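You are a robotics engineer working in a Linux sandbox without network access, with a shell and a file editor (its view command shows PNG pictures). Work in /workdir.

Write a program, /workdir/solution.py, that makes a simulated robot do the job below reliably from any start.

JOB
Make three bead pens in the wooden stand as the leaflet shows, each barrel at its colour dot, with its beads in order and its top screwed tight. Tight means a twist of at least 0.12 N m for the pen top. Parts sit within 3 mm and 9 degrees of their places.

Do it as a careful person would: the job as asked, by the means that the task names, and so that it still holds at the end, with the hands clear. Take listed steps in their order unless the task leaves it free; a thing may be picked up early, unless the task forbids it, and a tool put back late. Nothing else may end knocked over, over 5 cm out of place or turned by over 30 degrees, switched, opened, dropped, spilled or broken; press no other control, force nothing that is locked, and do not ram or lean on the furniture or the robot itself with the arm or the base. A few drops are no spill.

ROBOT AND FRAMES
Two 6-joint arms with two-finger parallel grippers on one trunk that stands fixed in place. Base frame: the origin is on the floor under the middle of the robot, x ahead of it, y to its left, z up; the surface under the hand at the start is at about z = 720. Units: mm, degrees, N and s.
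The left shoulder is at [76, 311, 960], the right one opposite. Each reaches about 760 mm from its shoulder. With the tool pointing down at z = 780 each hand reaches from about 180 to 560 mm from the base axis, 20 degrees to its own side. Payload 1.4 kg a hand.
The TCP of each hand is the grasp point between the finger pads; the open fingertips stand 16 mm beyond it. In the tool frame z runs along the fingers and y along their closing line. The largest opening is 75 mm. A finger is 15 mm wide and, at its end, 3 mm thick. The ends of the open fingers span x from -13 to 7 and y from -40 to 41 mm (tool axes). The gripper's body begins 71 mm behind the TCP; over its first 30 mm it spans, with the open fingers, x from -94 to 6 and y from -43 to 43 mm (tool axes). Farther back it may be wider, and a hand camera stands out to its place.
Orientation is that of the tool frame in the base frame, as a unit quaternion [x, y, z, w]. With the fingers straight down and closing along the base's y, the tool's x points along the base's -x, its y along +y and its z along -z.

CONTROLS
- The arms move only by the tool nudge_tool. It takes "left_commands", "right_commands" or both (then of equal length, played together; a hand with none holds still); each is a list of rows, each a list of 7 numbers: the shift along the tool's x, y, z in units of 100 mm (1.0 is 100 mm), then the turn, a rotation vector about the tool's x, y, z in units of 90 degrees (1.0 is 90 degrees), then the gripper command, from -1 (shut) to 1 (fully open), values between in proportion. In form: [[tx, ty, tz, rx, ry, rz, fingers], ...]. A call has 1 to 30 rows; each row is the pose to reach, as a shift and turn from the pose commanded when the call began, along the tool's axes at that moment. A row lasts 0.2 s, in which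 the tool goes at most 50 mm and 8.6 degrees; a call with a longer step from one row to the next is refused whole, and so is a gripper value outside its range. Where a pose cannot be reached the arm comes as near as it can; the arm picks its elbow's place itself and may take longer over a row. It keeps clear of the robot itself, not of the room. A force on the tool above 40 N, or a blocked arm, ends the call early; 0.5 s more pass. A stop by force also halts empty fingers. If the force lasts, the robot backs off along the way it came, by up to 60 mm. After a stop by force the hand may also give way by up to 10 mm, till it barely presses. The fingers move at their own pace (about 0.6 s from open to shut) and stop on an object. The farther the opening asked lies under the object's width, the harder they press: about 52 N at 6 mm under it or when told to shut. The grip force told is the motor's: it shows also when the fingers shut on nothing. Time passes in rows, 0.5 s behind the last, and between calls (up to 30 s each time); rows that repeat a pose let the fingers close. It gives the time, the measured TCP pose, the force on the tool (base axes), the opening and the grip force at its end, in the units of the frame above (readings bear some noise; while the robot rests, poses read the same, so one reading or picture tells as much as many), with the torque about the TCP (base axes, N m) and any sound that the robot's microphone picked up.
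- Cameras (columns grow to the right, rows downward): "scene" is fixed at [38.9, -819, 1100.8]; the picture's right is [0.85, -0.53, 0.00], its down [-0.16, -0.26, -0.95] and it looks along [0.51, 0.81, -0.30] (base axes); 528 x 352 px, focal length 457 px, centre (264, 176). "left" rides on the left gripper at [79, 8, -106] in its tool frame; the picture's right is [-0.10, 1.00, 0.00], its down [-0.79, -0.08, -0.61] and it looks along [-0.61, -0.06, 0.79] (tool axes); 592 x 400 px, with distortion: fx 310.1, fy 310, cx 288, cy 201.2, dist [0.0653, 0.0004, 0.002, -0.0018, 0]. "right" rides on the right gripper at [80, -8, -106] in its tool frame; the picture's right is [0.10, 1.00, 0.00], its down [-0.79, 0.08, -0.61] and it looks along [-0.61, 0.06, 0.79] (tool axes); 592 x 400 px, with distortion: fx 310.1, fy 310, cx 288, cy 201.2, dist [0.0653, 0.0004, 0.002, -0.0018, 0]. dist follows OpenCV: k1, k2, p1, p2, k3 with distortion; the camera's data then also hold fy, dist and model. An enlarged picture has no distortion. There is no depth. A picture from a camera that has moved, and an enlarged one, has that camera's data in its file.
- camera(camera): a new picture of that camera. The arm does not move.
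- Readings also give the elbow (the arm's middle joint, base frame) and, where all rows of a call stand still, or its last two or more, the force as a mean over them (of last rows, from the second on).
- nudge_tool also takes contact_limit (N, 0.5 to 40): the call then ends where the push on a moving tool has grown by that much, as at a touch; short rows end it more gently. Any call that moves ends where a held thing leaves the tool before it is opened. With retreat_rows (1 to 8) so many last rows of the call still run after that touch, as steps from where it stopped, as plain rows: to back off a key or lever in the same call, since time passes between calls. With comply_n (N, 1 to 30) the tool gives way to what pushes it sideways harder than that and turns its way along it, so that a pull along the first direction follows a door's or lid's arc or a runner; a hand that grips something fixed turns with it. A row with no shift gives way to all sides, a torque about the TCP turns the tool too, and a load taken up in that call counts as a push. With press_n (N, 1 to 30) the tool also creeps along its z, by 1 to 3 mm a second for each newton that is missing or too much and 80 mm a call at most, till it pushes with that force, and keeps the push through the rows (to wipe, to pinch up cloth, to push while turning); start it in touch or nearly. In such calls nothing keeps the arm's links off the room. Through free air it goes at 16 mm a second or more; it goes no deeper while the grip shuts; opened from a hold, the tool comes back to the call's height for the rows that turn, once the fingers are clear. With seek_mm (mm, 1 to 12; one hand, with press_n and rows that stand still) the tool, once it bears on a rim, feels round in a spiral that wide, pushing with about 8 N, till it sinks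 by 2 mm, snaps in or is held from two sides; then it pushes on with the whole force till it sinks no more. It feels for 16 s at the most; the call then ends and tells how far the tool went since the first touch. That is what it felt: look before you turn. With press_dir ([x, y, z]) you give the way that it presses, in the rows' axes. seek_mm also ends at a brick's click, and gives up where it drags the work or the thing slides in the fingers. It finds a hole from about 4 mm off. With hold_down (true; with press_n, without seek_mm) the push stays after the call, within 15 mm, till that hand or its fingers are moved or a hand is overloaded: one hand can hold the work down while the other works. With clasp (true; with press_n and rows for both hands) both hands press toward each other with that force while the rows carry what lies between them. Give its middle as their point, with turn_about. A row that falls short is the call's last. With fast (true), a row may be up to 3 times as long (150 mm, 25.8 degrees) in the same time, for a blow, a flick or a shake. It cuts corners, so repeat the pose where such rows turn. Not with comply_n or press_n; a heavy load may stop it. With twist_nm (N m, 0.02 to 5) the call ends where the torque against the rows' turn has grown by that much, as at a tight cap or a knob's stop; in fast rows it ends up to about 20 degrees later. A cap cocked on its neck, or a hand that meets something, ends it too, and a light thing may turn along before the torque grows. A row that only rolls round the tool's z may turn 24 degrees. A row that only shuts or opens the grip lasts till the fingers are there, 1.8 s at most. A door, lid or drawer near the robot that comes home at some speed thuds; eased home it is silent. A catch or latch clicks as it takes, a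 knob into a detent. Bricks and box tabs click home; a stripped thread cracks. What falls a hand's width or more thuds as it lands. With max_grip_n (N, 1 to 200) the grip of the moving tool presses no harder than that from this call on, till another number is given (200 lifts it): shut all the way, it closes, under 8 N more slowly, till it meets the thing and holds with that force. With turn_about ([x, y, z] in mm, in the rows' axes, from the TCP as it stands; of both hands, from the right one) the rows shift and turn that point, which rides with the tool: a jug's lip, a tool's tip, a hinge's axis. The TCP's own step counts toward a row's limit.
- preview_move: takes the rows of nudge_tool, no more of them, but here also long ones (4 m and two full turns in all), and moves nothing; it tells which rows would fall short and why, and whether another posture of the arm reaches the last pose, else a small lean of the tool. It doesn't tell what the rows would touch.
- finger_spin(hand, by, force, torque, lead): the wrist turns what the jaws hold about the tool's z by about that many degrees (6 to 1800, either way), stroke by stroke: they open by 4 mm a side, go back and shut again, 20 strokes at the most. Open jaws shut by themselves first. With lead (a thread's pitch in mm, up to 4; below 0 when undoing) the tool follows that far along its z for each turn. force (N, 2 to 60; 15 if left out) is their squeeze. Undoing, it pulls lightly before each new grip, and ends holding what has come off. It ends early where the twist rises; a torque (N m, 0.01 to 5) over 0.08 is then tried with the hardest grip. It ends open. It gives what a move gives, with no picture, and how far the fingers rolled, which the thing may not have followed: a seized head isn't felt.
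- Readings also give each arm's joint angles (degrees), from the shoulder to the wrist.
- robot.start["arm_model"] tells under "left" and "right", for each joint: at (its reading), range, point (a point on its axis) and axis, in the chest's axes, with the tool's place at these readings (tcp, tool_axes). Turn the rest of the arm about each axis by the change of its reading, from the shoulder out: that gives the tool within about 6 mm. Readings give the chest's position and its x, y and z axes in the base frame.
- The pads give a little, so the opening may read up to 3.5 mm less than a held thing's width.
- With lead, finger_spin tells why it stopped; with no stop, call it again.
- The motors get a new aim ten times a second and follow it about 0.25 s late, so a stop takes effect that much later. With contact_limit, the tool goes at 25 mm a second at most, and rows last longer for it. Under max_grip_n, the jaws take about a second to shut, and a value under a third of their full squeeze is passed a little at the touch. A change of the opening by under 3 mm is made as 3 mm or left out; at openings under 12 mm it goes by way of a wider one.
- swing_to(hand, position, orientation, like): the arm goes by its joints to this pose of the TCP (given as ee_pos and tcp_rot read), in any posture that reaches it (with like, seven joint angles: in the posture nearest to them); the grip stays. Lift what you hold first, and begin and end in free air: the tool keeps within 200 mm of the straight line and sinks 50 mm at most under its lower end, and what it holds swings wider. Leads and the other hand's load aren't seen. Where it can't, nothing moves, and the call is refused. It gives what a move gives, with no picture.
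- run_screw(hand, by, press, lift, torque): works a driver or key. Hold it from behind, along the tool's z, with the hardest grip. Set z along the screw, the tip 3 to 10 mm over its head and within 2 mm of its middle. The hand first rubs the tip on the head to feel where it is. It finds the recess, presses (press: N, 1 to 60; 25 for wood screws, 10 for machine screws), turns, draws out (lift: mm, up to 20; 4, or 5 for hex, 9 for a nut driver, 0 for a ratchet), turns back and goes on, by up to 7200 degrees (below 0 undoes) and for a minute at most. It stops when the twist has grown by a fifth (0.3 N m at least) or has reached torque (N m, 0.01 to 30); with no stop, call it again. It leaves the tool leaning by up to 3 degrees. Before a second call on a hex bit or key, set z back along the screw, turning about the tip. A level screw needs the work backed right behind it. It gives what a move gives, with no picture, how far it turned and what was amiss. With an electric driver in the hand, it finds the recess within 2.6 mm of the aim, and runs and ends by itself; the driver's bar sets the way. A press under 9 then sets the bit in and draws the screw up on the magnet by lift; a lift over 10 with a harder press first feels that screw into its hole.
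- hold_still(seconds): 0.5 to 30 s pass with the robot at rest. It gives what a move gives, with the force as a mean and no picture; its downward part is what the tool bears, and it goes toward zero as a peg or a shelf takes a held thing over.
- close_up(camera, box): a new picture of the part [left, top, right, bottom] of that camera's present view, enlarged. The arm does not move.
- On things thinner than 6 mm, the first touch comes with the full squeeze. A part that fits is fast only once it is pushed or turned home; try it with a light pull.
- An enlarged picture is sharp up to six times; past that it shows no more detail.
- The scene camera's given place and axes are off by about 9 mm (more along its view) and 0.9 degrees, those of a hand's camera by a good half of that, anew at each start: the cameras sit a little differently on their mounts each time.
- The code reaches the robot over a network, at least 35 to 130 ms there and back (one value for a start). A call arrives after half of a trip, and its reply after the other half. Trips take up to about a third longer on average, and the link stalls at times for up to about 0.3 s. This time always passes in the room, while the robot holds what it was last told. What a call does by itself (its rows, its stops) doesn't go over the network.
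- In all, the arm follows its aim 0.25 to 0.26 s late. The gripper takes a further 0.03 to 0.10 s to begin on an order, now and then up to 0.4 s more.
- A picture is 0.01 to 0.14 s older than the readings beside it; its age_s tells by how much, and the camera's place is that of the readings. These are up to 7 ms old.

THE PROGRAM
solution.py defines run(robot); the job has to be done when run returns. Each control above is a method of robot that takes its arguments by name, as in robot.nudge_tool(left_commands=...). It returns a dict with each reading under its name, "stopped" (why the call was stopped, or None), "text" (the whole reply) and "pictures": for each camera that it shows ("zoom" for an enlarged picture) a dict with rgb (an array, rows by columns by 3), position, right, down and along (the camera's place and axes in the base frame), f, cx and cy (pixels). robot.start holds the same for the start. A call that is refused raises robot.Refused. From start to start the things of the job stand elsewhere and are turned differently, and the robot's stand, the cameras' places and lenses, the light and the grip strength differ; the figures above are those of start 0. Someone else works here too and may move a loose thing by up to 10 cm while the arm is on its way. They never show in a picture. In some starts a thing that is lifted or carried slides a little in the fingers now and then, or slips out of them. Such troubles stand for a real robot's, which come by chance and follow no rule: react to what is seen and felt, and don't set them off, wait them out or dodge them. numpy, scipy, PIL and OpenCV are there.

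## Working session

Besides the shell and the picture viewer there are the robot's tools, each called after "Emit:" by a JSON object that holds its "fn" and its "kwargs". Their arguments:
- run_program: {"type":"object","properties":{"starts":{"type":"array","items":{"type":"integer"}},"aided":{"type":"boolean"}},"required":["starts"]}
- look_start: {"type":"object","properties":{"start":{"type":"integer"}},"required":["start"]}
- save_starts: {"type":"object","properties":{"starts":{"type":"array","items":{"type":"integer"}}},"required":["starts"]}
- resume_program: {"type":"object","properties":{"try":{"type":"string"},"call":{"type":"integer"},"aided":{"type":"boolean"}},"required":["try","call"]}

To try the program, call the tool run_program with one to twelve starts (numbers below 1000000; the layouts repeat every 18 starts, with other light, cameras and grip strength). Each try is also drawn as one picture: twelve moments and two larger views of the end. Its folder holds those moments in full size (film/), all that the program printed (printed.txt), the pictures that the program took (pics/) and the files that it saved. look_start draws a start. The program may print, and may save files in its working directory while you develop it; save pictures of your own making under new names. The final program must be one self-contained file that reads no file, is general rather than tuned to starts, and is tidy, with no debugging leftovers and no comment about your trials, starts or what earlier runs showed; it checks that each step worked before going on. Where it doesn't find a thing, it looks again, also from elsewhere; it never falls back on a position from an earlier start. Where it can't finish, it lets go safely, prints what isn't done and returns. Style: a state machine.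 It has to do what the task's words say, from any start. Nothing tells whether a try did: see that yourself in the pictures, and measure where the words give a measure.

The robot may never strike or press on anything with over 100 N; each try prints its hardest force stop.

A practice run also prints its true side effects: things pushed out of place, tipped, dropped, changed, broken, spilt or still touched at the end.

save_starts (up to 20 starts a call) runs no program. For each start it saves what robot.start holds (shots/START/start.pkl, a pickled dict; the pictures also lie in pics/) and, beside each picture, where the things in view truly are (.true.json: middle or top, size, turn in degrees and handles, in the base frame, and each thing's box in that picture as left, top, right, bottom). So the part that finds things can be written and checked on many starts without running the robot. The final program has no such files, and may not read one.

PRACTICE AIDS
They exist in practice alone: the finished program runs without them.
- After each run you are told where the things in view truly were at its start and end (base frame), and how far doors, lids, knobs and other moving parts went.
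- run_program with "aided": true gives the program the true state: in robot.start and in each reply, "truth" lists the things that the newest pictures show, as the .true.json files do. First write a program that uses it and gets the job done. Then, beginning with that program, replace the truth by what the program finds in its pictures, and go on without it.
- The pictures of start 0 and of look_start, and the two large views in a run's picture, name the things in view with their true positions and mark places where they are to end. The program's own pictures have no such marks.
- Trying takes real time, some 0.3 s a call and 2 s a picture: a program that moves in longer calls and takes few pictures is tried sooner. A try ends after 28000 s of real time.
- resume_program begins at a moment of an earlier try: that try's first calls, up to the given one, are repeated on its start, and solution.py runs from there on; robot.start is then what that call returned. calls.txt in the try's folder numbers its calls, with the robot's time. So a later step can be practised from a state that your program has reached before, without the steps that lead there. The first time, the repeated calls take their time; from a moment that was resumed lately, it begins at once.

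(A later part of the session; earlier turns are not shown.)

```bash
cd /workdir; cat src/00_head.py src/05_things.py src/10_arm.py
```

```text
"""Makes three bead pens in the wooden stand, in the order of the leaflet.

Units are mm and degrees, in the robot's base frame.
"""
import itertools
import re
from collections import Counter
from dataclasses import dataclass, field
from functools import cached_property

import cv2
import numpy as np
from scipy.spatial import cKDTree
from scipy.spatial.transform import Rotation

UP = np.array([0.0, 0.0, 1.0])


class Trouble(Exception):
    """A step did not work; the state machine decides what follows."""


def unit(v):
    return v / np.linalg.norm(v, axis=-1, keepdims=True)


def wrap(angle, period=360.0):
    return (angle + period / 2) % period - period / 2


def heading(v):
    return np.degrees(np.arctan2(v[..., 1], v[..., 0]))


def level(angle):
    """The level unit vector with this heading."""
    a = np.radians(angle)
    return np.stack([np.cos(a), np.sin(a), np.zeros_like(a)], axis=-1)


def turn(axis, angle):
    """Rotation matrices about one unit axis, for one angle or many."""
    x, y, z = axis
    cross = np.array([[0, -z, y], [z, 0, -x], [-y, x, 0]])
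    a = np.radians(np.asarray(angle, float))[..., None, None]
    return np.eye(3) + np.sin(a) * cross + (1 - np.cos(a)) * (cross @ cross)


def spin(rotvec):
    return Rotation.from_rotvec(rotvec, degrees=True).as_matrix()


def rotvec(matrix):
    return Rotation.from_matrix(matrix).as_rotvec(degrees=True)


def frame(axis):
    """The least turn that takes the upright to this axis."""
    hinge = np.cross(UP, axis) + [1e-9, 0, 0]
    return turn(unit(hinge), np.degrees(np.arccos(np.clip(axis[2], -1, 1))))


def circle(radius, z=0.0, count=24, start=0.0):
    return radius * level(start + np.arange(count) * 360 / count) + z * UP


def attitude(yaw, tilt):
    """Tool axes with level jaws and the fingers leaning from straight down toward the heading yaw."""
    return turn(UP, yaw) @ turn((0, -1, 0), tilt) @ np.diag([-1.0, 1.0, -1.0])


def yaw_and_tilt(axes):
    yaw = heading(axes[:, 1]) - 90
    return wrap(yaw), np.degrees(np.arctan2(axes[:, 2] @ level(yaw), -axes[2, 2]))


# ---------------------------------------------------------------- the things of the job

TABLE_Z = 720.0
MAT_Z = 726.0
BENCH = np.array([[140.0, -640.0], [760.0, 640.0]])


@dataclass(frozen=True)
class Shape:
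    """A part with its axis along z: the profile lists (radius, height above its middle)."""
    width: float
    height: float
    profile: tuple
    sides: int = 24

    def hull(self, facing=0.0):
        return np.vstack([circle(r, z, self.sides, facing + 180 / self.sides) for r, z in self.profile])

    @property
    def mouth(self):
        """How far from the middle the bore begins."""
        return self.height / 2 - 0.7


def mirrored(*profile):
    return tuple((r, side * z) for r, z in profile for side in (1, -1))


ROUND = Shape(16.0, 14.0, mirrored((8, 0), (7.7, 2.1), (6.9, 4.0), (5.6, 5.7), (3.9, 7)))
FACETED = Shape(16.0, 14.0, mirrored((9.1, 2.5), (5.2, 7)), 6)
FLAT = Shape(18.0, 8.0, mirrored((8.9, 2.0), (8.0, 2.9), (4.5, 4.1)))
CAP = Shape(12.0, 14.0, ((6.0, -7), (6.0, 4.5), (5.5, 5.8), (3.8, 6.6)), 12)
BORE = 1.9

# Shape and colour of each kind of loose part, and the colour of the light; colours are relative to the mat.
KINDS = {
    "white": (ROUND, (0.98, 1.02, 1.12)),
    "red": (ROUND, (0.80, 0.15, 0.17)),
    "blue": (ROUND, (0.20, 0.39, 0.89)),
    "yellow": (ROUND, (0.98, 0.89, 0.22)),
    "green": (ROUND, (0.29, 0.66, 0.35)),
    "pink": (FACETED, (0.99, 0.62, 0.86)),
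    "teal": (FACETED, (0.16, 0.60, 0.65)),
    "purple": (FACETED, (0.52, 0.29, 0.84)),
    "gold": (FLAT, (0.99, 0.90, 0.46)),
    "black": (FLAT, (0.21, 0.21, 0.24)),
    "top": (CAP, (0.85, 0.83, 0.86)),
}
LIGHT = np.float32([0.94, 0.98, 1.08])

# What goes on each barrel, from the bottom up.
LEAFLET = {
    "pink": ("white", "pink", "gold", "red", "top"),
    "teal": ("blue", "gold", "white", "teal", "top"),
    "purple": ("purple", "yellow", "green", "black", "top"),
}

STAND_TOP_Z = 766.0
RACK_TOP_Z = 750.0
SOCKET_FLOOR_Z = 732.0
SOCKET_RADIUS = 5.25
SOCKET_PITCH = 70.0
DOT_FROM_SOCKET = np.array([-27.0, 0.0, -15.0])
BARREL_RADIUS = 5.0
BARREL_LENGTH = 84.0
ROD_RADIUS = 1.5
ROD_LENGTH = 56.0
COLLAR = 4.0
NIB = 14.0

# Corners of what is fixed round the stand: x and y from its middle, z from the floor.
MAT = np.array([[-160, -419, TABLE_Z - 50], [116, 419, MAT_Z]])
TABLE = np.array([[-208, -900, TABLE_Z - 50], [400, 900, TABLE_Z]])
FIXTURES = np.array([
    [[-28, -106, MAT_Z], [28, 106, STAND_TOP_Z]],
    [[-35, -112, MAT_Z], [35, 112, MAT_Z + 10]],
    [[64, -347, MAT_Z], [96, -193, RACK_TOP_Z]],
    [[-90, 480, TABLE_Z], [170, 720, TABLE_Z + 110]],
    [[215, -900, TABLE_Z], [600, 900, TABLE_Z + 380]],
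])
RACK = np.array([80.0, -270.0, MAT_Z])
PINS = np.array([(x, y, MAT_Z) for x in (-110, -50, 10) for y in (190, 245, 300)])

# The slab that the arms stand on, and how far from it the robot wants its readings to stay.
PLATE = np.array([[-194, -424, 809], [155, 424, 855]])
PLATE_MARGIN = 11.0
BEFORE_PLATE = 205.0

# Within this distance from an arm's base its shoulder alone cannot lower the hand.
UNDER_SHOULDER = 220.0

# A finger in the tool's frame: the rear corner of its tip, and (z, x of its front edge, thickness) up to its root.
FINGERTIP = np.array([6.0, 1.4, 16.0])
HEEL = FINGERTIP * [1, 0, 1]
TIP_WIDTH = 11.0
FINGER = ((16, -5, 3), (12, -9, 4), (7, -14, 5.5), (0, -21, 7), (-7, -28, 9.5), (-14, -35, 13), (-21, -42, 16.5),
          (-29, -51, 20), (-36, -61, 23), (-44, -78, 27), (-51, -92, 29), (-62, -92, 29))

# The corners of a finger's last stretch, with y from its pad: first those of its tip.
FINGER_END = np.array([(6, 0, 16), (-6.5, 0, 16), (6, 3.5, 16), (-4.5, 3.5, 16),
                       (6, 0, -8), (-27.7, 0, -8), (6.5, 5.5, -8), (-27.5, 5.5, -8)])

# How far a held part may be from where it is thought to be, along its own camera's line of sight.
DEPTH_DOUBT = 2.5

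# How far under its neck a barrel is carried.
BARREL_GRIP = 15.0

# Where between the pads a barrel is held still, and at which tilt and height.
HOLD_POINT = np.array([1.0, 0.0, 12.0])
HOLD_TILT = 71.0
HOLD_Z = 786.0

# How far below a top's middle the fingers reach when they turn it, and how wide they open to go back.
TURN_RISE = 5.0
TURN_OPENING = 21.0

# The twist that makes a top tight (N m), and by how much the last strokes together have to exceed it.
TIGHT = 0.12
EXCESS = 0.13

# How far a top sinks in a turn, how far it is turned at most, and how long a stroke is once the grip may slip.
THREAD_PITCH = 0.5
MOST_TURN = 2400.0
SHORT_STROKE = 45.0

# ---------------------------------------------------------------- arms

JOINTS = [0, 1, 3, 4, 5, 6]
BACKLASH = np.array([0.15, 0.04, 0.03, 0.03, 0.07, 0.05])
FRICTION_LAG = np.array([0.40, 1.20, 0.70, 0.85, 0.70, 0.70])
PULSE_LIMIT = np.array([0.0, 0.55, 0.45, 0.55, 0.55, 0.55])
FULL_OPENING = 75.0
STRETCHED = 68.0


class Chain:
    """Kinematics of one arm; every method takes one set of joint angles or many."""

    def __init__(self, model, chest, chest_axes):
        self.zero = np.array(model["at"])[JOINTS]
        self.limits = np.array(model["range"])[JOINTS]
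        self.points = chest + np.array(model["point"])[JOINTS] @ chest_axes
        self.axes = unit(np.array(model["axis"])[JOINTS] @ chest_axes)
        self.tcp = chest + np.array(model["tcp"]) @ chest_axes
        self.tool = Rotation.from_matrix((np.array(model["tool_axes"]) @ chest_axes).T).as_matrix()
        self.base = self.points[0] * [1, 1, 0]

    def links(self, q):
        rot, shift = np.broadcast_to(np.eye(3), q.shape[:-1] + (3, 3)), 0.0
        axes, points = [], []
        for j in range(6):
            axes.append(rot @ self.axes[j])
            points.append(rot @ self.points[j] + shift)
            rot = rot @ turn(self.axes[j], q[..., j] - self.zero[j])
            shift = points[j] - rot @ self.points[j]
        return rot @ self.tcp + shift, rot @ self.tool, np.stack(axes, -2), np.stack(points, -2)

    def pose(self, q):
        return self.links(q)[:2]

    def jacobian(self, q, point=np.zeros(3)):
        """Shift (mm) of a point of the tool and turn (degrees) of the tool per degree of each joint."""
        p, rot, axes, points = self.links(q)
        arms = (p + rot @ point)[..., None, :] - points
        return np.concatenate([np.radians(np.cross(axes, arms)), axes], -1).swapaxes(-1, -2)

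    def load(self, q):
        """Rough torque of gravity on each joint, N m."""
        p, rot, axes, points = self.links(q)
        masses = [(1, 1.2, points[..., 1:3, :].mean(-2)), (2, 1.0, points[..., 2:4, :].mean(-2)),
                  (3, 0.45, points[..., 4, :]), (5, 1.0, p + rot @ [-35.0, 0.0, -110.0])]
        return sum((np.arange(6) <= last) * (axes * np.cross(at[..., None, :] - points, -UP)).sum(-1) * kg
                   for last, kg, at in masses) * 9.81e-3

    def solve(self, p, rot):
        """Elbow-up joint angles for tool poses, and by how much they miss."""
        p, rot = np.asarray(p, float), np.asarray(rot, float)
        shape = np.broadcast_shapes(p.shape[:-1], rot.shape[:-2])
        q = np.broadcast_to([0.0, 25.0, 95.0, 30.0, 90.0, 0.0], shape + (6,)).copy()
        q[..., 0] = self.axes[0, 2] * heading(p - 120 * rot[..., 2] - self.base)
        weight = np.array([1, 1, 1, 4, 4, 4.0])
        for _ in range(40):
            at, axes = self.pose(q)
            twist = rotvec((rot @ axes.swapaxes(-1, -2)).reshape(-1, 3, 3)).reshape(shape + (3,))
            miss = np.concatenate([p - at, twist], -1) * weight
            if np.abs(miss).max() < 0.01:
                break
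            jac = self.jacobian(q) * weight[:, None]
            normal = jac.swapaxes(-1, -2) @ jac + 0.02 * np.eye(6)
            step = np.linalg.solve(normal, jac.swapaxes(-1, -2) @ miss[..., None])[..., 0]
            step *= 25 / np.maximum(np.abs(step).max(-1, keepdims=True), 25)
            q = np.clip(q + step, self.limits[:, 0], self.limits[:, 1])
        return q, np.linalg.norm(miss, axis=-1)


class Arm:
    """One arm with its gripper, driven joint by joint so that friction and sag can be made up for.

    q are the joint readings, aim the commanded joint angles, and errors the
    calibrated differences between the readings and the true arm. A wary arm
    asks before each move how far the robot would let it go.
    """

    # Joint offsets, joint flex, tool shift, camera shift, camera turn.
    USUAL_ERRORS = np.r_[np.zeros(6), 0, 0.04, 0.04, 0.3, 0.3, 0, np.zeros(9)]
    ERROR_SPREAD = np.r_[[0.7, 0.8, 1.0, 2.0, 2.0, 2.5], [1e-3, 0.05, 0.05, 0.4, 0.6, 1e-3],
                         [0.8] * 3, [6.0] * 3, [0.8] * 3]

    def __init__(self, robot, side):
        self.robot, self.side = robot, side
        self.sign = 1 if side == "left" else -1
        start = robot.start
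        self.chain = Chain(start["arm_model"][side], np.array(start["chest position"]),
                           np.array(start["chest axes"]))
        picture, tool = start["pictures"][side], Rotation.from_quat(start[side + "_tcp_rot"]).as_matrix()
        self.lens = {key: picture[key] for key in ("f", "cx", "cy")}
        self.frame_size = np.array(picture["rgb"].shape[1::-1])
        self.mount_at = tool.T @ (picture["position"] - np.array(start[side + "_ee_pos"]))
        self.mount_axes = tool.T @ camera_axes(picture)
        self.white = np.array([205.0, 197.0, 185.0])
        self.errors = self.USUAL_ERRORS.copy()
        self.lag = np.array([-FRICTION_LAG, FRICTION_LAG])
        self.kick = np.zeros((2, 6))
        self.slack = np.zeros(6)
        self.q = self.chain.zero.copy()
        self.aim = self.q.copy()
        self.in_step = self.creeping = self.wary = False
        self.read(start)
        self.opening = self.width

    # ---- readings

    def read(self, reply):
        self.reply = reply
        self.width = reply[self.side + "_grip_width"]
        self.squeeze = reply[self.side + "_grip_force"]
        self.force = np.array(reply[self.side + "_force"])
        self.torque = np.array(reply[self.side + "_ft_torque"])
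        angles = np.array(reply[self.side + "_joint angles"])[JOINTS]
        axes = Rotation.from_quat(reply[self.side + "_tcp_rot"]).as_matrix()
        self.note(self.fit_joints(angles, np.array(reply[self.side + "_ee_pos"]), axes))

    def fit_joints(self, angles, p, axes, leeway=0.04):
        """The joint angles that agree best with their own readings and with that of the tool's pose."""
        at, rot = self.chain.pose(angles)
        design = np.vstack([self.chain.jacobian(angles) / 0.06, np.eye(6) / leeway])
        miss = np.r_[p - at, rotvec(axes @ rot.T), np.zeros(6)] / 0.06
        return angles + np.linalg.lstsq(design, miss, rcond=None)[0]

    def note(self, q):
        self.slack = np.clip(self.slack + q - self.q, -BACKLASH, BACKLASH)
        self.q = q

    def bend(self, q, errors=None):
        errors = self.errors if errors is None else errors
        return errors[:6] + errors[6:12] * self.chain.load(q)

    def true_pose(self, q, errors=None):
        errors = self.errors if errors is None else errors
        p, rot = self.chain.pose(q + self.bend(q, errors))
        return p + rot @ errors[12:15], rot

    def camera_pose(self, q, errors=None):
        errors = self.errors if errors is None else errors
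        p, rot = self.true_pose(q, errors)
        return p + rot @ (self.mount_at + errors[15:18]), rot @ self.mount_axes @ spin(errors[18:21])

    def pose(self):
        return self.true_pose(self.q - self.slack)

    @property
    def yaw(self):
        return yaw_and_tilt(self.pose()[1])[0]

    def locate(self, point):
        p, rot = self.pose()
        return p + rot @ point

    def joints_for(self, p, rot):
        q, miss = self.chain.solve(p - rot @ self.errors[12:15], rot)
        return q - self.bend(q), miss

    # ---- commands

    def rows(self, aims):
        p0, rot0 = self.chain.pose(self.aim)
        p, rot = self.chain.pose(np.asarray(aims))
        jaws = np.full(len(p), np.clip(2 * self.opening / FULL_OPENING - 1, -1, 1))
        return np.c_[(p - p0) @ rot0 / 100, rotvec(rot0.T @ rot) / 90, jaws].tolist()

    def resync(self):
        """Makes the commanded pose known; where the robot refuses that, it is a guess until the next time."""
        self.aim = self.q + self.lag.mean(0)
        p, rot = self.chain.pose(self.aim)
        try:
            self.read(self.robot.swing_to(hand=self.side, position=p.tolist(),
                                          orientation=Rotation.from_matrix(rot).as_quat().tolist(),
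                                          like=np.insert(self.aim, 2, 0).tolist()))
            self.in_step = True
        except self.robot.Refused:
            self.in_step = False

    def allowed(self, aims):
        """How many of these aims the robot would reach before it holds the arm back."""
        text = self.robot.preview_move(**{self.side + "_commands": self.rows(aims)})["text"]
        short = re.search(r"fall short: row (\d+)", text)
        return int(short[1]) - 1 if short else len(aims)

    def play(self, aims, **options):
        """Runs the joint aims as rows; tells whether all of them were reached."""
        aims = np.clip(aims, self.chain.limits[:, 0] + 0.2, self.chain.limits[:, 1] - 0.2)
        rows, last = [], self.aim
        for aim in aims:
            (p0, p1), (rot0, rot1) = self.chain.pose(np.array([last, aim]))
            count = int(max(np.linalg.norm(p1 - p0) / 45, np.linalg.norm(rotvec(rot0.T @ rot1)) / 7.8)) + 1
            rows += [last + (aim - last) * k / count for k in range(1, count + 1)]
            last = aim
        for first in range(0, len(rows), 30):
            batch = rows[first:first + 30]
            count = self.allowed(batch) if self.wary else len(batch)
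            whole = count == len(batch)
            if not whole:
                batch = batch[:min(count, 28)] + [([self.aim] + batch)[count]] * 2
            reply = self.robot.nudge_tool(**{self.side + "_commands": self.rows(batch)}, **options)
            self.aim = batch[-1]
            self.read(reply)
            if reply["stopped"] or "out of reach" in reply["text"]:
                self.resync()
                return False
            if not whole:
                return False
        return True

    def rest(self):
        """Lets the arm come to rest after a longer move, and reads where it has got to."""
        if self.creeping:
            self.read(self.robot.hold_still(seconds=0.5))
            self.creeping = False

    def follow(self, path, opening=None, **options):
        """Follows a joint path, leading each joint by its friction lag; the fingers go to opening first."""
        aims, at, way = [], self.q.copy(), np.zeros(6)
        if opening is not None:
            self.opening, aims = opening, [self.resting_aim()] * 2
        for q in path:
            moves = np.abs(q - at) > 0.2
            way = np.where(moves, np.sign(q - at), way)
            at = np.where(moves, q, at)
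            aims.append(q + self.lead(way))
        before, self.creeping = self.q, True
        if not self.play(aims + [aims[-1]] * 2, **options):
            return False
        for j in np.flatnonzero(way):
            if len(path) < 3 or abs(path[-1][j] - path[-3][j]) > 0.3:
                if abs(self.q[j] - before[j]) > 0.3:
                    self.learn(j, way[j], self.aim[j] - self.q[j], 0.4)
                    self.slack[j] = way[j] * BACKLASH[j]
        return True

    def lead(self, way):
        return self.lag.mean(0) + way * (self.lag[1] - self.lag[0]) / 2

    def learn(self, j, way, lag, rate):
        change = rate * np.clip(lag - self.lag[int(way > 0), j], -0.8, 0.8)
        self.lag[int(way > 0), j] += change
        self.lag[int(way < 0), j] += change / 2
        middle, half = self.lag[:, j].mean(), np.ptp(self.lag[:, j]) / 2
        self.lag[:, j] = middle + np.array([-1, 1]) * np.clip(half, 0.5 * FRICTION_LAG[j], 1.7 * FRICTION_LAG[j])

    def resting_aim(self):
        """The nearest aim at which no joint is about to slip."""
        middle, half = self.lag.mean(0), (self.lag[1] - self.lag[0]) / 2
        return self.q + middle + np.clip(self.aim - self.q - middle, -0.3 * half, 0.3 * half)

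    def trim(self, step):
        """Turns joints by small steps: a short pulse makes a stuck joint slip only a little."""
        way, before = np.sign(step), self.q
        side = (way > 0).astype(int), np.arange(6)
        rest, edge = self.resting_aim(), self.q + self.lead(way)
        large = np.abs(step) > PULSE_LIMIT
        small = (way != 0) & ~large
        pulse = rest + (edge + way * self.kick[side] + step - rest) / 0.62
        held = np.where(large, edge + step - 0.08 * way * FRICTION_LAG, rest)
        after = np.where(large, edge + step - 0.4 * way * FRICTION_LAG, rest + step / 2)
        aims = [held] * (3 * large.any()) + [np.where(small, pulse, held), after, after]
        if not self.play(aims):
            return False
        moved = (self.q - before) * way
        for j in np.flatnonzero(large):
            self.learn(j, way[j], held[j] - self.q[j], 0.5)
        short = np.where(moved < 0.04, 0.18, np.clip(0.6 * (np.abs(step) - moved), -0.25, 0.1))
        self.kick[side] = np.clip(self.kick[side] + small * short, -0.6, 0.8)
        for j in np.flatnonzero((way == 0) & (np.abs(self.q - before) > 0.12)):
            self.lag[:, j] -= np.clip(self.q[j] - before[j], -0.25, 0.25)
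        return True

    def settle(self, goal, axes, point=np.zeros(3), way=UP, across=0.6, along=1.0, tries=14):
        """Brings a point of the tool to goal, within one tolerance along way and one across it."""
        scale = np.eye(6) / 2.5
        scale[:3, :3] = np.outer(way, way) / along + (np.eye(3) - np.outer(way, way)) / across
        effort = np.array([5.0, 2.5, 2.5, 0.8, 0.6, 1.0])
        least = np.array([0.25, 0.08, 0.12, 0.04, 0.04, 0.4])
        for _ in range(tries):
            p, rot = self.pose()
            miss = scale @ np.r_[goal - p - rot @ point, rotvec(axes @ rot.T)]
            rise = miss[:3] @ way
            if max(np.linalg.norm(miss[:3] - rise * way), abs(rise), np.abs(miss[3:]).max() / 1.3) < 1:
                return True
            jac = scale @ self.chain.jacobian(self.q, point)
            free = np.ones(6, bool)
            while True:
                step = np.linalg.solve((jac * free).T @ (jac * free) + np.diag(0.1 * effort ** 2),
                                       (jac * free).T @ miss)
                worth = np.where(free, np.abs(step) / least, np.inf)
                if worth.min() > 1 or free.sum() == 1:
                    break
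                free[worth.argmin()] = False
            if not self.trim(step + np.sign(step) * BACKLASH - free * self.slack):
                return False
        return False

    def descent(self, point, q, plumb):
        """The joint steps that lower a point of the tool by 1 mm.

        The shoulder alone does it, so that no other joint slips, unless the way is to be plumb.
        """
        jac, step = self.chain.jacobian(q, point), np.zeros(6)
        if plumb and q[2] > STRETCHED:
            step[1:4] = np.linalg.lstsq(jac[:, 1:4], -np.eye(6)[2], rcond=None)[0]
        else:
            step[1] = -1 / jac[2, 1]
        return step

    def arc(self, point, q, plumb=False):
        """How a point of the tool moves in a dip by 1 mm."""
        return self.chain.jacobian(q, point)[:3] @ self.descent(point, q, plumb)

    def dip(self, depth, point, pace=2.5, again=False, plumb=False):
        """Lowers a point of the tool; tells how far it went."""
        step, height = depth * self.descent(point, self.q, plumb), self.locate(point)[2]
        edge = np.where(step != 0, self.q + self.lead(np.sign(step)), self.resting_aim())
        if self.q[2] < STRETCHED:
            edge[2] = self.q[2] - 0.25 * np.sign(depth)
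        edge = self.aim if again else edge
        shares = np.linspace(0, 1, int(abs(depth) / pace) + 2)[1:]
        self.play([edge + share * step for share in np.r_[shares, 1.0]])
        return height - self.locate(point)[2]

    def hover(self, goal, rot, point, height, across, along=2.5, plumb=False):
        """Brings a point of the tool to where a dip by height will take it to goal."""
        arc = self.arc(point, self.joints_for(goal - rot @ point, rot)[0], plumb)
        gate = goal - height * arc
        if np.linalg.norm(self.locate(point) - gate) > 8:
            self.go((gate - rot @ point, *yaw_and_tilt(rot)), pace=6)
        return self.settle(gate, rot, point, unit(arc), across, along)

    def sink(self, depth, point, patience=3):
        """Dips by depth even if the shoulder starts late; tells whether nothing stopped it."""
        gone = self.dip(depth, point, pace=2.0)
        while gone < depth - 0.8 and patience:
            step = self.dip(3.0, point, again=True)
            gone, patience = gone + step, patience - (step < 1.2)
        return patience > 0

    def touch_down(self, point, z, plumb):
        """Sinks a point of the tool to a height, and on from there until something stops it."""
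        self.dip(max(self.locate(point)[2] - z, 0.5), point, pace=2.0, plumb=plumb)
        stalls = 0
        while stalls < (1 if self.force[2] > 3.5 else 3) and self.locate(point)[2] > z - 12:
            stalls = stalls + 1 if self.dip(3.0, point, again=True, plumb=plumb) < 1.2 else 0

    def route(self, stops, pace=25.0):
        """Joint path through (position, yaw, tilt) stops, curving round the arm's base, and its misses."""
        def polar(p, yaw, tilt):
            out = p - self.chain.base
            return np.array([np.hypot(*out[:2]), heading(out), p[2], wrap(yaw - heading(out)), tilt])

        p, rot = self.pose()
        last, knots = polar(p, *yaw_and_tilt(rot)), []
        for stop in stops:
            knot = polar(*stop)
            change = knot - last
            length = np.linalg.norm([change[0], np.radians(change[1]) * knot[0], change[2]])
            count = int(max(length / pace, np.hypot(change[1] + change[3], change[4]) / 5.5)) + 1
            knots += [last + change * k / count for k in range(1, count + 1)]
            last = knot
        radius, azimuth, z, yaw, tilt = np.array(knots).T
        points = self.chain.base + radius[:, None] * level(azimuth) + z[:, None] * UP
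        return self.joints_for(points, attitude(azimuth + yaw, tilt))

    def go(self, *stops, pace=25.0, **options):
        return self.follow(self.route(stops, pace)[0], **options)

    def shift(self, step, pace=10.0):
        p, rot = self.pose()
        return self.go((p + step, *yaw_and_tilt(rot)), pace=pace)

    def rise(self, height, pace=10.0):
        """Lifts the hand, and draws it forward where the plate is in its way."""
        return self.shift([np.clip(BEFORE_PLATE - self.pose()[0][0], 0, height), 0, height], pace)

    def pivot(self, centre, point, yaw, tilt, **options):
        """Turns the tool about the upright through centre, where a point of it stays; gives how far it may turn."""
        start = self.yaw
        sweep = wrap(yaw - start)
        rot = attitude(start + np.linspace(0, sweep, int(abs(sweep) / 7) + 2)[1:], tilt)
        whole = self.follow(self.joints_for(centre - rot @ point, rot)[0], **options)
        return yaw if whole else self.yaw - 3 * np.sign(sweep)

    def grip(self, opening, **options):
        self.opening = opening
        return self.play([self.resting_aim()] * 3, **options)

    def twist(self, centre):
        """The torque on the tool about the upright through centre, N m."""
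        return self.torque[2] + np.cross(self.pose()[0] - centre, self.force)[2] / 1000

    # ---- pictures

    def look(self, zoom=1.0, at=None, centre=None):
        """A picture without distortion, enlarged round a point of the room or a pixel of the full view."""
        self.rest()
        half = self.frame_size / zoom / 2
        if at is not None:
            p, axes = self.camera_pose(self.q - self.slack)
            local = (at - p) @ axes
            centre = [self.lens["cx"], self.lens["cy"]] + self.lens["f"] * local[:2] / max(local[2], 1.0)
        centre = np.clip(half if centre is None else centre, half, self.frame_size - half)
        box = np.rint(np.r_[centre - half, centre + half]).astype(int).tolist()
        picture = self.robot.close_up(camera=self.side, box=box)["pictures"]["zoom"]
        rot = camera_axes(picture) @ self.mount_axes.T
        crept = self.fit_joints(self.q, picture["position"] - rot @ self.mount_at, rot, 0.5)
        if np.abs(crept - self.q).max() > 0.1:
            self.note(crept)
        return View(self, self.q - self.slack, picture)


def camera_axes(picture):
    return Rotation.from_matrix(np.c_[picture["right"], picture["down"], picture["along"]]).as_matrix()
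```

```bash
cd /workdir; cat src/20_view.py src/30_find.py
```

```text
# ---------------------------------------------------------------- pictures

class View:
    """A picture of a hand camera, placed in the room by that arm's present calibration."""

    def __init__(self, arm, q, picture):
        self.arm, self.q = arm, q
        self.rgb = np.asarray(picture["rgb"])
        self.f = picture["f"]
        self.centre = np.array([picture["cx"], picture["cy"]]) - 0.5
        self.size = np.array(self.rgb.shape[1::-1])
        self.place()

    def place(self):
        self.at, self.axes = self.arm.camera_pose(self.q)

    def project(self, points):
        local = (points - self.at) @ self.axes
        return self.centre + self.f * local[..., :2] / np.maximum(local[..., 2:], 1.0)

    def ray(self, pixels):
        flat = (np.asarray(pixels, float) - self.centre) / self.f
        return unit(np.concatenate([flat, np.ones_like(flat[..., :1])], -1) @ self.axes.T)

    def on_level(self, pixels, z):
        ray = self.ray(pixels)
        return self.at + ray * ((z - self.at[2]) / np.minimum(ray[..., 2:], -1e-3))

    def planes(self, pixel):
        """The upright and the sloping plane through a pixel's ray, each as its normal and a point."""
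        ray = self.ray(pixel)
        right = unit(np.cross(ray, UP))
        return [(right, self.at), (np.cross(right, ray), self.at)]

    def scale(self, point):
        """Pixels per mm at a point."""
        return self.f / np.maximum((point - self.at) @ self.axes[:, 2], 1.0)

    def shows(self, points, margin=0.0):
        """Whether points lie in the picture, with a margin in mm."""
        pixels, border = self.project(points), margin * self.scale(points)[..., None]
        return np.all((pixels >= border) & (pixels <= self.size - 1 - border), axis=-1)

    def warp(self, corner, across, down, shape):
        """The picture on a flat grid of the room, in units of the mat's colour."""
        lens = np.array([[self.f, 0, self.centre[0]], [0, self.f, self.centre[1]], [0, 0, 1]])
        grid = lens @ self.axes.T @ np.c_[across, down, corner - self.at]
        middle = corner + across * shape[0] / 2 + down * shape[1] / 2
        shrink = self.scale(middle) * np.linalg.norm(across)
        rgb = self.rgb.astype(np.float32)
        if shrink > 1.3:
            rgb = cv2.GaussianBlur(rgb, (0, 0), 0.4 * shrink)
        flat = cv2.warpPerspective(rgb, grid, tuple(int(n) for n in shape),
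                                   flags=cv2.INTER_LINEAR | cv2.WARP_INVERSE_MAP, borderMode=cv2.BORDER_REPLICATE)
        return flat / np.float32(self.arm.white)


class Plan:
    """A view laid onto a level plane of the room."""

    def __init__(self, view, z, detail, bounds=BENCH):
        self.view, self.detail = view, detail
        corners = view.on_level(np.array([[0, 0], [1, 0], [0, 1], [1, 1]]) * (view.size - 1), z)[:, :2]
        low, high = np.clip(corners.min(0), *bounds), np.clip(corners.max(0), *bounds)
        self.corner = np.r_[low, z]
        shape = np.maximum((high - low) * detail, 8)
        self.image = view.warp(self.corner, np.array([1, 0, 0]) / detail, np.array([0, 1, 0]) / detail, shape)

    def points(self, columns, rows):
        return self.corner + np.stack([columns, rows, np.zeros_like(rows)], -1) / self.detail

    def peaks(self, score, least, apart, margin):
        """The places of the score's peaks, the highest first."""
        size = 2 * int(apart * self.detail) + 1
        rows, columns = np.nonzero((score > least) & (score >= cv2.dilate(score, np.ones((size, size)))))
        order = np.argsort(-score[rows, columns])
        points = self.points(columns[order], rows[order])
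        return points[self.view.shows(points, margin)]


class Patch:
    """The part of a view round a point, seen square on, upright and at a fixed scale.

    Places in it are given in mm to the right of and above that point.
    """

    def __init__(self, view, point, half=(20.0, 20.0), detail=4.0):
        self.view, self.point, self.detail = view, point, detail
        self.distance = np.linalg.norm(point - view.at)
        self.along = (point - view.at) / self.distance
        self.right = unit(np.cross(self.along, UP))
        self.up = np.cross(self.right, self.along)
        self.middle = np.rint(np.array(half) * detail)
        self.image = view.warp(self.room(self.middle * [-1, 1] / detail), self.right / detail,
                               -self.up / detail, 2 * self.middle + 1)

    def room(self, places):
        return self.point + places[..., :1] * self.right + places[..., 1:] * self.up

    def flat(self, points):
        out = points - self.view.at
        return np.stack([out @ self.right, out @ self.up], -1) * (self.distance / (out @ self.along))[..., None]

    def pixel(self, places):
        return self.view.project(self.room(places))

    def sample(self, places, image=None):
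        image = self.image if image is None else image
        grid = np.float32(self.middle + places * [1, -1] * self.detail).reshape(1, -1, 2)
        values = cv2.remap(image, grid, None, cv2.INTER_LINEAR, borderMode=cv2.BORDER_REPLICATE)
        return values.reshape(places.shape[:-1] + image.shape[2:])

    def blurred(self, mm):
        return cv2.GaussianBlur(self.image, (0, 0), mm * self.detail)

    def shifted(self, image, places, reach):
        """For each place the square of the image round it."""
        span = int(reach * self.detail)
        padded = np.pad(image, [(span, span)] * 2 + [(0, 0)] * (image.ndim - 2), mode="edge")
        at = np.clip(np.rint(self.middle + places * [1, -1] * self.detail), 0, 2 * self.middle).astype(int)
        return np.array([padded[row:row + 2 * span + 1, column:column + 2 * span + 1] for column, row in at])

    def summit(self, score):
        """The shift at which a square of scores is highest, and that score."""
        at, best = summit(score)
        return (at - len(score) // 2) * [1, -1] / self.detail, best

    @cached_property
    def slopes(self):
        """The structure tensor of the colours (right-right, right-up, up-up)."""
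        down, across = np.gradient(self.blurred(1 / self.detail) * self.detail, axis=(0, 1))
        return np.stack([(across * across).mean(-1), -(across * down).mean(-1), (down * down).mean(-1)], -1)

    def outside(self, places):
        """An image that is 0 within a polygon and 1 outside it."""
        mask = np.ones(self.image.shape[:2], np.float32)
        return cv2.fillPoly(mask, [np.int32(np.rint(self.middle + places * [1, -1] * self.detail))], 0)

    def edges(self, places, normals, reach, faint=0.04):
        """For each place and each shift, how clear an edge with that place's normal shows there."""
        xx, xy, yy = np.moveaxis(self.shifted(self.slopes, places, reach), -1, 0)
        nx, ny = np.float32(normals).T[:, :, None, None]
        square = nx * nx * xx + 2 * nx * ny * xy + ny * ny * yy
        strength = np.sqrt(xx + yy)
        return np.clip(3 * square / (xx + yy + 1e-9) - 2, 0, 1) * strength / (strength + faint)

    def match(self, places, normals, reach):
        """The shift at which an outline lies best on the edges, and the share of it that does."""
        return self.summit(self.edges(places, normals, reach).mean(0))


def summit(score):
    """Column and row of the highest score, between the pixels, and that score."""
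    row, column = np.unravel_index(score.argmax(), score.shape)
    near = np.pad(score, 1, mode="reflect")[row:row + 3, column:column + 3]
    fine = [(a - c) / min(2 * (a - 2 * b + c), -1e-9) for a, b, c in (near[1], near[:, 1])]
    return np.array([column, row]) + fine, score[row, column]


def moved(planes, shift):
    return [(normal, at + shift) for normal, at in planes]


def meeting(planes, guess, leeway=(8.0, 8.0, 8.0)):
    """The point that lies best on the planes, and near the guess where they leave it free."""
    normals = np.array([normal for normal, _ in planes])
    misses = np.array([normal @ (at - guess) for normal, at in planes])
    return guess + np.linalg.solve(normals.T @ normals + np.diag((0.3 / np.array(leeway)) ** 2), normals.T @ misses)


def rim(places, count=56):
    """Evenly spaced points on the convex outline of places, and their outward normals."""
    hull = cv2.convexHull(np.float32(places))[:, 0].astype(float)
    hull = np.vstack([hull, hull[:1]])
    run = np.r_[0, np.cumsum(np.linalg.norm(np.diff(hull, axis=0), axis=1))]

    def walk(lead):
        stops = (np.arange(count) + lead) % count * run[-1] / count
        return np.c_[np.interp(stops, run, hull[:, 0]), np.interp(stops, run, hull[:, 1])]

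    return walk(0), unit(walk(0.4) - walk(-0.4)) @ np.array([[0, -1], [1, 0]])


def beyond(outline, places):
    """How far places lie outside a convex outline."""
    points, normals = outline
    return ((places[:, None] - points) * normals).sum(-1).max(1)

# ---------------------------------------------------------------- finding things in a view

@dataclass
class Seen:
    """A thing in a view: anchor is the point of it that shows at pixel."""
    kind: str
    view: View
    pixel: np.ndarray
    anchor: np.ndarray
    score: float
    axis: np.ndarray = None


def mat_colour(views):
    pixels = np.vstack([view.rgb[::4, ::4].reshape(-1, 3) for view in views]).astype(float)
    plain = (pixels.min(1) > 0.72 * pixels.max(1)) & (pixels.max(1) > 70)
    return np.median(pixels[plain], 0)


def colour_gap(colours, reference):
    """How unlike two colours are, with little weight on their brightness."""
    gap = np.log(colours + 0.15) - np.log(np.asarray(reference) + 0.15)
    shade = gap.mean(-1, keepdims=True)
    return np.linalg.norm(gap - 0.72 * shade, axis=-1)


def likeness(colours, reference, full=0.7):
    """1 where a colour has the reference's hue and the share full of its depth, 0 for greys and other hues."""
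    tint, wanted = (np.log(c + 0.15) - np.log(c + 0.15).mean(-1, keepdims=True)
                    for c in (colours, np.float32(reference)))
    share = tint @ wanted / (wanted @ wanted)
    stray = np.linalg.norm(tint - share[..., None] * wanted, axis=-1) / np.linalg.norm(wanted)
    return np.clip((share - 0.8 * stray) / full, 0, 1)


def barrel_likeness(colours, kind):
    """The likeness to a barrel, whose gloss may pale it to almost the colour of the light."""
    return likeness(colours / LIGHT, KINDS[kind][1] / LIGHT, 0.4)


def dark_spots(view, z, radius, least):
    """Places on a level where a dark disc of this radius has a brighter ring all round it."""
    plan = Plan(view, z, 4 / radius)
    light = np.log(cv2.GaussianBlur(plan.image.max(-1), (0, 0), 1.5) + 0.06)
    ring = np.zeros((15, 15), np.uint8)
    cv2.circle(ring, (7, 7), 7, 1)
    return plan.peaks(cv2.erode(light, ring) - light, least, 2 * radius, 1.8 * radius)


def lumps(view):
    """Places on the mat where something small and compact shows."""
    plan = Plan(view, MAT_Z + 7, 1.5)
    down, across = np.gradient(cv2.GaussianBlur(plan.image, (0, 0), 0.8), axis=(0, 1))
    xx, xy, yy = (cv2.GaussianBlur((a * b).mean(-1), (0, 0), 7) for a, b in
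                  ((across, across), (across, down), (down, down)))
    return plan.peaks(np.sqrt(np.abs((xx + yy) / 2 - np.hypot((xx - yy) / 2, xy))), 0.008, 8, 6)


def hole_in(patch, mouth, radius, reach):
    """Where a dark upright hole near mouth shows in the patch, and how much darker than its rim it is."""
    def ring(size):
        return patch.flat(mouth + circle(size * radius, count=20))

    light = patch.blurred(radius / 8).max(-1)
    inner, outer = (patch.shifted(np.sqrt(light), ring(size), reach).mean(0) for size in (0.75, 1.3))
    shift, _ = patch.summit(outer - inner)
    dark, bright = (patch.sample(ring(size) + shift, light) + 0.06 for size in (0.5, 1.7))
    return patch.flat(mouth) + shift, np.log(np.quantile(bright, 0.1) / np.median(dark))


def fit_outline(patch, centre, shape, reach, axis=UP):
    """The shift, the score and the facing at which a part's outline fits best."""
    facings = np.arange(0, 60, 10) if shape is FACETED and abs(axis[2]) > 0.9 else [heading(axis)]
    return max((patch.match(*rim(patch.flat(centre + shape.hull(facing) @ frame(axis).T)), reach) + (facing,)
                for facing in facings), key=lambda fit: fit[1])


def fit_pair(patch, hulls, reach):
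    """The shift and the score at which the common outline of two things fits best."""
    rims = [np.array(rim(patch.flat(hull))) for hull in hulls]
    bare = [own[:, beyond(other, own[0]) > 0] for own, other in zip(rims, rims[::-1])]
    return patch.match(*np.hstack(bare), reach)


def body_colour(patch, place, radius):
    return np.median(patch.sample(place + np.vstack([circle(k * radius)[:, :2] for k in (0.4, 0.6, 0.8)])), 0)


def upright_bead(view, mouth):
    """The bead whose hole shows near mouth, or None."""
    patch = Patch(view, mouth, (20, 22))
    place, depth = hole_in(patch, mouth, BORE, 1.5)
    if depth < 0.5:
        return None
    pixel, best = patch.pixel(place), None
    colour = body_colour(patch, place + patch.flat(mouth - 5 * UP), 6.5)
    for kind, (shape, reference) in KINDS.items():
        gap = colour_gap(colour, reference)
        if gap < 0.45 and shape is not CAP:
            anchor = view.on_level(pixel, MAT_Z + shape.height / 2 + shape.mouth)
            score = fit_outline(patch, anchor - shape.mouth * UP, shape, 0.75)[1] - 0.35 * gap
            if best is None or score > best.score:
                best = Seen(kind, view, pixel, anchor, score, UP)
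    return best if best and best.score > 0.3 and view.shows(best.anchor - 4 * UP, 6) else None


def upright_beads(view):
    beads = (upright_bead(view, mouth) for mouth in dark_spots(view, MAT_Z + 12, BORE, 0.25)[:25])
    return [bead for bead in beads if bead]


def part_near(view, kind, centre, reach):
    """A part of this kind that lies any way up, by its outline and its colour; or None."""
    shape, reference = KINDS[kind]
    patch = Patch(view, centre, (14 + reach, 15 + reach))
    if shape in (ROUND, FACETED):
        shift, score = patch.match(*rim(circle(7.8)[:, :2]), reach)
    else:
        shift, score, _ = fit_outline(patch, centre, shape, reach)
    if score < 0.25 or colour_gap(body_colour(patch, shift, 0.4 * shape.width), reference) > 0.4:
        return None
    if shape is CAP:
        light = patch.sample(shift + np.vstack([circle(r)[:, :2] for r in (1.5, 3, 4.5)])).mean(-1)
        if light.std() < 0.12 * light.mean():
            return None
        fits = [fit_outline(patch, centre, CAP, reach, lying)[:2] for lying in level(np.arange(0, 180, 15))]
        shift, score = max(fits + [(shift, score)], key=lambda fit: fit[1])
    if score < 0.33 or not view.shows(patch.room(shift), 8):
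        return None
    return Seen(kind, view, patch.pixel(shift), view.on_level(patch.pixel(shift), centre[2]), score)


def is_grey(kind):
    return np.ptp(KINDS[kind][1]) < 0.2


def likely_places(view, kind):
    """Where a view shows a blob of a kind's colour or, for the grey kinds, any lump."""
    if is_grey(kind):
        return lumps(view)
    plan = Plan(view, MAT_Z + 7, 1.0)
    like = likeness(plan.image, KINDS[kind][1])
    return plan.peaks(cv2.GaussianBlur(like, (0, 0), 3) - cv2.GaussianBlur(like, (0, 0), 12), 0.25, 8, 6)


def resting_axis(sightings, shape):
    """The axis of a part in close views, toward its upper or closed end, and how well its outline then fits."""
    slopes = {ROUND: (35, 46, 57, 68, 79, 90), FACETED: (51, 90)}.get(shape, (90,))
    axes = [UP, -UP] + [turn(UP, yaw) @ turn((0, 1, 0), slope) @ UP for slope in slopes for yaw in range(0, 360, 10)]
    outlines, holes = np.zeros((2, len(axes)))
    for seen in sightings:
        patch = Patch(seen.view, seen.anchor, detail=6.0)
        light = patch.blurred(0.25).max(-1) + 0.06
        for k, axis in enumerate(axes):
            shift, score, _ = fit_outline(patch, seen.anchor, shape, 1.5, axis)
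            outlines[k] += score / len(sightings)
            for end in (-1,) if shape is CAP else (-1, 1):
                rings = (seen.anchor + circle(size * BORE, end * shape.mouth) @ frame(axis).T for size in (0.5, 1.6))
                inner, outer = (patch.sample(patch.flat(ring) + shift, light) for ring in rings)
                hole = np.clip(np.log(np.quantile(outer, 0.2) / np.median(inner)), 0, 0.8) - 0.2
                holes[k] += hole * np.clip(-3 * end * axis @ patch.along - 0.5, 0, 1) / len(sightings)
    best = np.argmax(outlines + holes / (1 if shape is ROUND else 3))
    dbg('  axis', np.round(axes[best], 2).tolist(), outlines[best], holes[best], outlines[:2])
    return axes[best] if shape is CAP or axes[best][2] > -0.5 else UP, outlines[best]


def likest(colour, kinds, most):
    """The kind that has this colour, or None."""
    gap, kind = min((colour_gap(colour, KINDS[kind][1]), kind) for kind in kinds)
    return kind if gap < most else None


def sockets(view):
    """The holes of the stand, each named after the colour of its dot."""
    found = []
    for mouth in dark_spots(view, STAND_TOP_Z - 1, SOCKET_RADIUS, 0.6)[:8]:
        patch = Patch(view, mouth, (30, 45))
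        place, depth = hole_in(patch, mouth, SOCKET_RADIUS, 2.5)
        wood = patch.sample(place + patch.flat(mouth + circle(13.0)))
        if depth < 0.7 or np.quantile(colour_gap(wood, (1.0, 0.72, 0.42)), 0.8) > 0.3:
            continue
        pixel = patch.pixel(place)
        anchor = view.on_level(pixel, STAND_TOP_Z - 1)
        dot = anchor + DOT_FROM_SOCKET + np.linspace(-14, 14, 15)[:, None] * UP
        colours = patch.sample(patch.flat(dot))
        colour = np.median(colours[np.argsort(colours[:, 2] / colours.sum(1))[-5:]], 0)
        kind = likest(colour * 0.9 / colour.max(), LEAFLET, 0.5)
        if kind and view.shows(dot[7], 5):
            found.append(Seen(kind + " socket", view, pixel, anchor, depth))
    return found


def barrel_near(view, kind, end, reach, axis=-UP, leans=(0,)):
    """The end of a barrel's coloured part, which runs from there along axis; or None."""
    patch = Patch(view, end, (36 + reach, 36 + reach) if len(leans) > 1 else (12 + reach, 34 + reach))
    like, best = barrel_likeness(patch.blurred(0.2), kind), (0.25, None, None)
    for lean in leans:
        way = turn(patch.along, lean) @ axis
        side = unit(np.cross(patch.along, way))
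        arc = np.radians(np.linspace(-55, 55, 10))[:, None]
        outward = np.vstack([np.repeat([side, -side], 12, 0), np.sin(arc) * side + np.cos(arc) * np.cross(side, way)
                             * -np.sign(np.cross(side, way) @ patch.along)])
        lengths = np.r_[np.tile(np.linspace(2, 32, 12), 2), np.zeros(10)]
        places = patch.flat(end + BARREL_RADIUS * outward + lengths[:, None] * way)
        normals = unit(patch.flat(end + np.vstack([outward[:24], np.tile(-way, (10, 1))])))
        inner, outer = (patch.shifted(like, places + k * normals, reach) for k in (-0.9, 0.9))
        shift, step = patch.summit((inner - outer).mean(0))
        body = patch.sample(patch.flat(end + np.arange(8, 32, 3)[:, None] * way) + shift, like)
        if step > best[0] and np.median(body) > 0.5:
            best = step, patch.pixel(shift), way
    step, pixel, way = best
    if way is None or not view.shows(end, 8):
        return None
    return Seen(kind + " barrel", view, pixel, view.on_level(pixel, end[2]), step, way)


def barrels_near(view, neck):
    """The upright barrels that have their necks level with this one and within 150 mm of it."""
    plan = Plan(view, neck[2], 1.0, neck[:2] + [[-150], [150]])
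    levels = [view.warp(plan.corner - down * UP, *np.eye(3)[:2], plan.image.shape[1::-1])
              for down in (-12, 6, 14, 22, 30, 38)]
    found = []
    for kind in LEAFLET:
        like = [barrel_likeness(image, kind) for image in levels]
        score = cv2.GaussianBlur(np.min(like[1:], 0) - like[0], (0, 0), 1.5)
        barrels = [barrel_near(view, kind, point, 8) for point in plan.peaks(score, 0.3, 20, 8)[:3]]
        found += sorted(filter(None, barrels), key=lambda seen: seen.score)[-1:]
    return found


def fingertip(view, side, width):
    """One fingertip against a light ground; its anchor is in the tool's frame."""
    detail = 6
    tip = FINGERTIP * [1, side, 1] + [0, side * width / 2, 0]
    p, rot = view.arm.true_pose(view.q)
    corner, outward, back = p + rot @ (tip + [0, -20 * side, 26]), side * rot[:, 1] / detail, -rot[:, 2] / detail
    light = view.warp(corner, outward, back, (40 * detail, 52 * detail)).max(-1)
    ground = cv2.dilate(cv2.GaussianBlur(light, (0, 0), 2), np.ones((15, 15)))
    dark = np.clip((0.85 - light / np.maximum(ground, 0.5)) / 0.55, 0, 1)
    _, labels = cv2.connectedComponents(np.uint8(dark > 0.5))
    dark *= cv2.dilate(np.uint8(np.isin(labels, labels[-1]) & (labels > 0)), np.ones((7, 7)))
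    y, z = np.meshgrid(np.arange(-30, 31) / detail, np.arange(-24, 31) / detail)
    wedge = np.clip(0.5 + 2.5 * np.minimum.reduce([z, 1.4 + 0.28 * z - y, 1.4 + 0.12 * z + y]), 0, 1)
    misfit = cv2.matchTemplate(dark, np.float32(wedge), cv2.TM_SQDIFF) / wedge.sum()
    (column, row), score = summit(-misfit)
    if score < -0.25:
        return None
    return Seen("tip", view, view.project(corner + (column + 30) * outward + (row + 24) * back), tip, 1 + score)


def rod_near(view, tip, length, reach, end=True):
    """The tip of an upright rod of which so much is bare, or None. Without its end in view only sideways."""
    patch = Patch(view, tip, (6 + reach, length + 8), detail=7.0)
    drop, best = -patch.flat(tip - length * UP)[1], (0, None)
    for lean in np.arange(-0.06, 0.061, 0.02) if length > 12 else [0.0]:
        def sides(heights):
            places = np.array([(lean * h + side * ROD_RADIUS, h) for h in heights for side in (-1, 1)])
            return patch.edges(places, np.tile([1, 0], (len(places), 1)), reach, 0.08).reshape(len(heights), 2, -1)

        score = sides(np.linspace(-drop, -1.5, 12)).mean(0).prod(0) ** 0.5
        side = int(np.sqrt(len(score)))
        if end:
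            dome = level(np.arange(30, 151, 20))[:, :2]
            cap = patch.edges(dome * [1.3, 1.5] - [0, 1.4], dome, reach, 0.08).mean(0).ravel()
            score = 0.7 * score + 0.3 * cap - 0.25 * sides(np.linspace(0.6, 2.4, 4)).mean((0, 1))
        else:
            score = score - np.repeat(np.abs(np.arange(side) - side // 2), side)
        shift, score = patch.summit(score.reshape(side, side))
        best = max(best, (score, shift), key=lambda fit: fit[0])
    return Seen("rod", view, patch.pixel(best[1]), tip, best[0]) if best[0] > 0.45 else None


def finger_ends(width):
    """The corners of both fingers' last stretch, in the tool's frame."""
    return (FINGER_END + [0, width / 2, 0]) * np.array([[[1, 1, 1]], [[1, -1, 1]]])


def finger_likeness(patch, sure):
    """1 where a patch is as dark and as dull as a finger, which is known to show at the sure places."""
    image = patch.blurred(0.25)
    red, green, blue = np.moveaxis(image, -1, 0)
    leafy, sandy = (green - (red + blue) / 2) / (green + 0.1), (green - blue) / (green + 0.1)
    sandy = sandy - np.clip(np.median(patch.sample(sure, sandy)), 0, 0.08)
    tint = np.ptp(image, axis=-1) / (image.max(-1) + 0.1)
    return np.clip([(0.055 - leafy) / 0.05, (0.13 - sandy) / 0.09, (0.5 - tint) / 0.15, (0.75 - green) / 0.25],
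                   0, 1).prod(0)


def fingers_near(patch, p, rot, width, part):
    """The shift at which a hand's fingers fit best round a part's outline, a score, and the nearer one's outline."""
    reach, near = 12, 1 if (patch.view.at - p) @ rot[:, 1] > 0 else -1
    ends = p + finger_ends(width)[::near] @ rot.T
    rims = [np.array(rim(patch.flat(end), 120)) for end in ends]
    tips = [outline[:, np.linalg.norm(outline[0] - patch.flat(end[:4].mean(0)), axis=1) < 18]
            for outline, end in zip(rims, ends)]
    places, normals = np.hstack([tip[:, np.minimum(beyond(other, tip[0]), beyond(part, tip[0])) > 1]
                                 for tip, other in zip(tips, rims[::-1])])
    like = finger_likeness(patch, patch.flat(ends[0][4:].mean(0)) + circle(4)[:, :2])
    steps = [patch.shifted(like, places - k * normals, reach) - patch.shifted(like, places + k * normals, reach)
             for k in (0.5, 2.0)]
    shift, score = patch.summit(np.mean(steps, (0, 1)) + patch.edges(*tips[0], reach, 0.02).mean(0))
    return shift, score / 2, rims[0][0] + 0.6 * rims[0][1] + shift


def arc_near(patch, centre, shape, axis, cover, weight):
    """The shift and score of as much of a part's outline as is not covered; a 2 x 2 weight counts against shifts."""
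    reach, fits, bare = 6, [], patch.outside(cover)
    steps = np.linspace(-reach, reach, 2 * int(reach * patch.detail) + 1)
    shifts = np.stack(np.meshgrid(steps, -steps), -1)
    unlikely = 0.1 * (shifts @ weight * shifts).sum(-1)
    for facing in np.arange(0, 60, 10) if shape is FACETED else [0]:
        places, normals = rim(patch.flat(centre + shape.hull(facing) @ frame(axis).T))
        shows = patch.shifted(bare, places, reach)
        clear = ((patch.edges(places, normals, reach, 0.02) - 0.25) * shows).sum(0)
        fits.append(patch.summit(clear / np.sqrt(shows.sum(0) + 4) - unlikely))
    return max(fits, key=lambda fit: fit[1])
```

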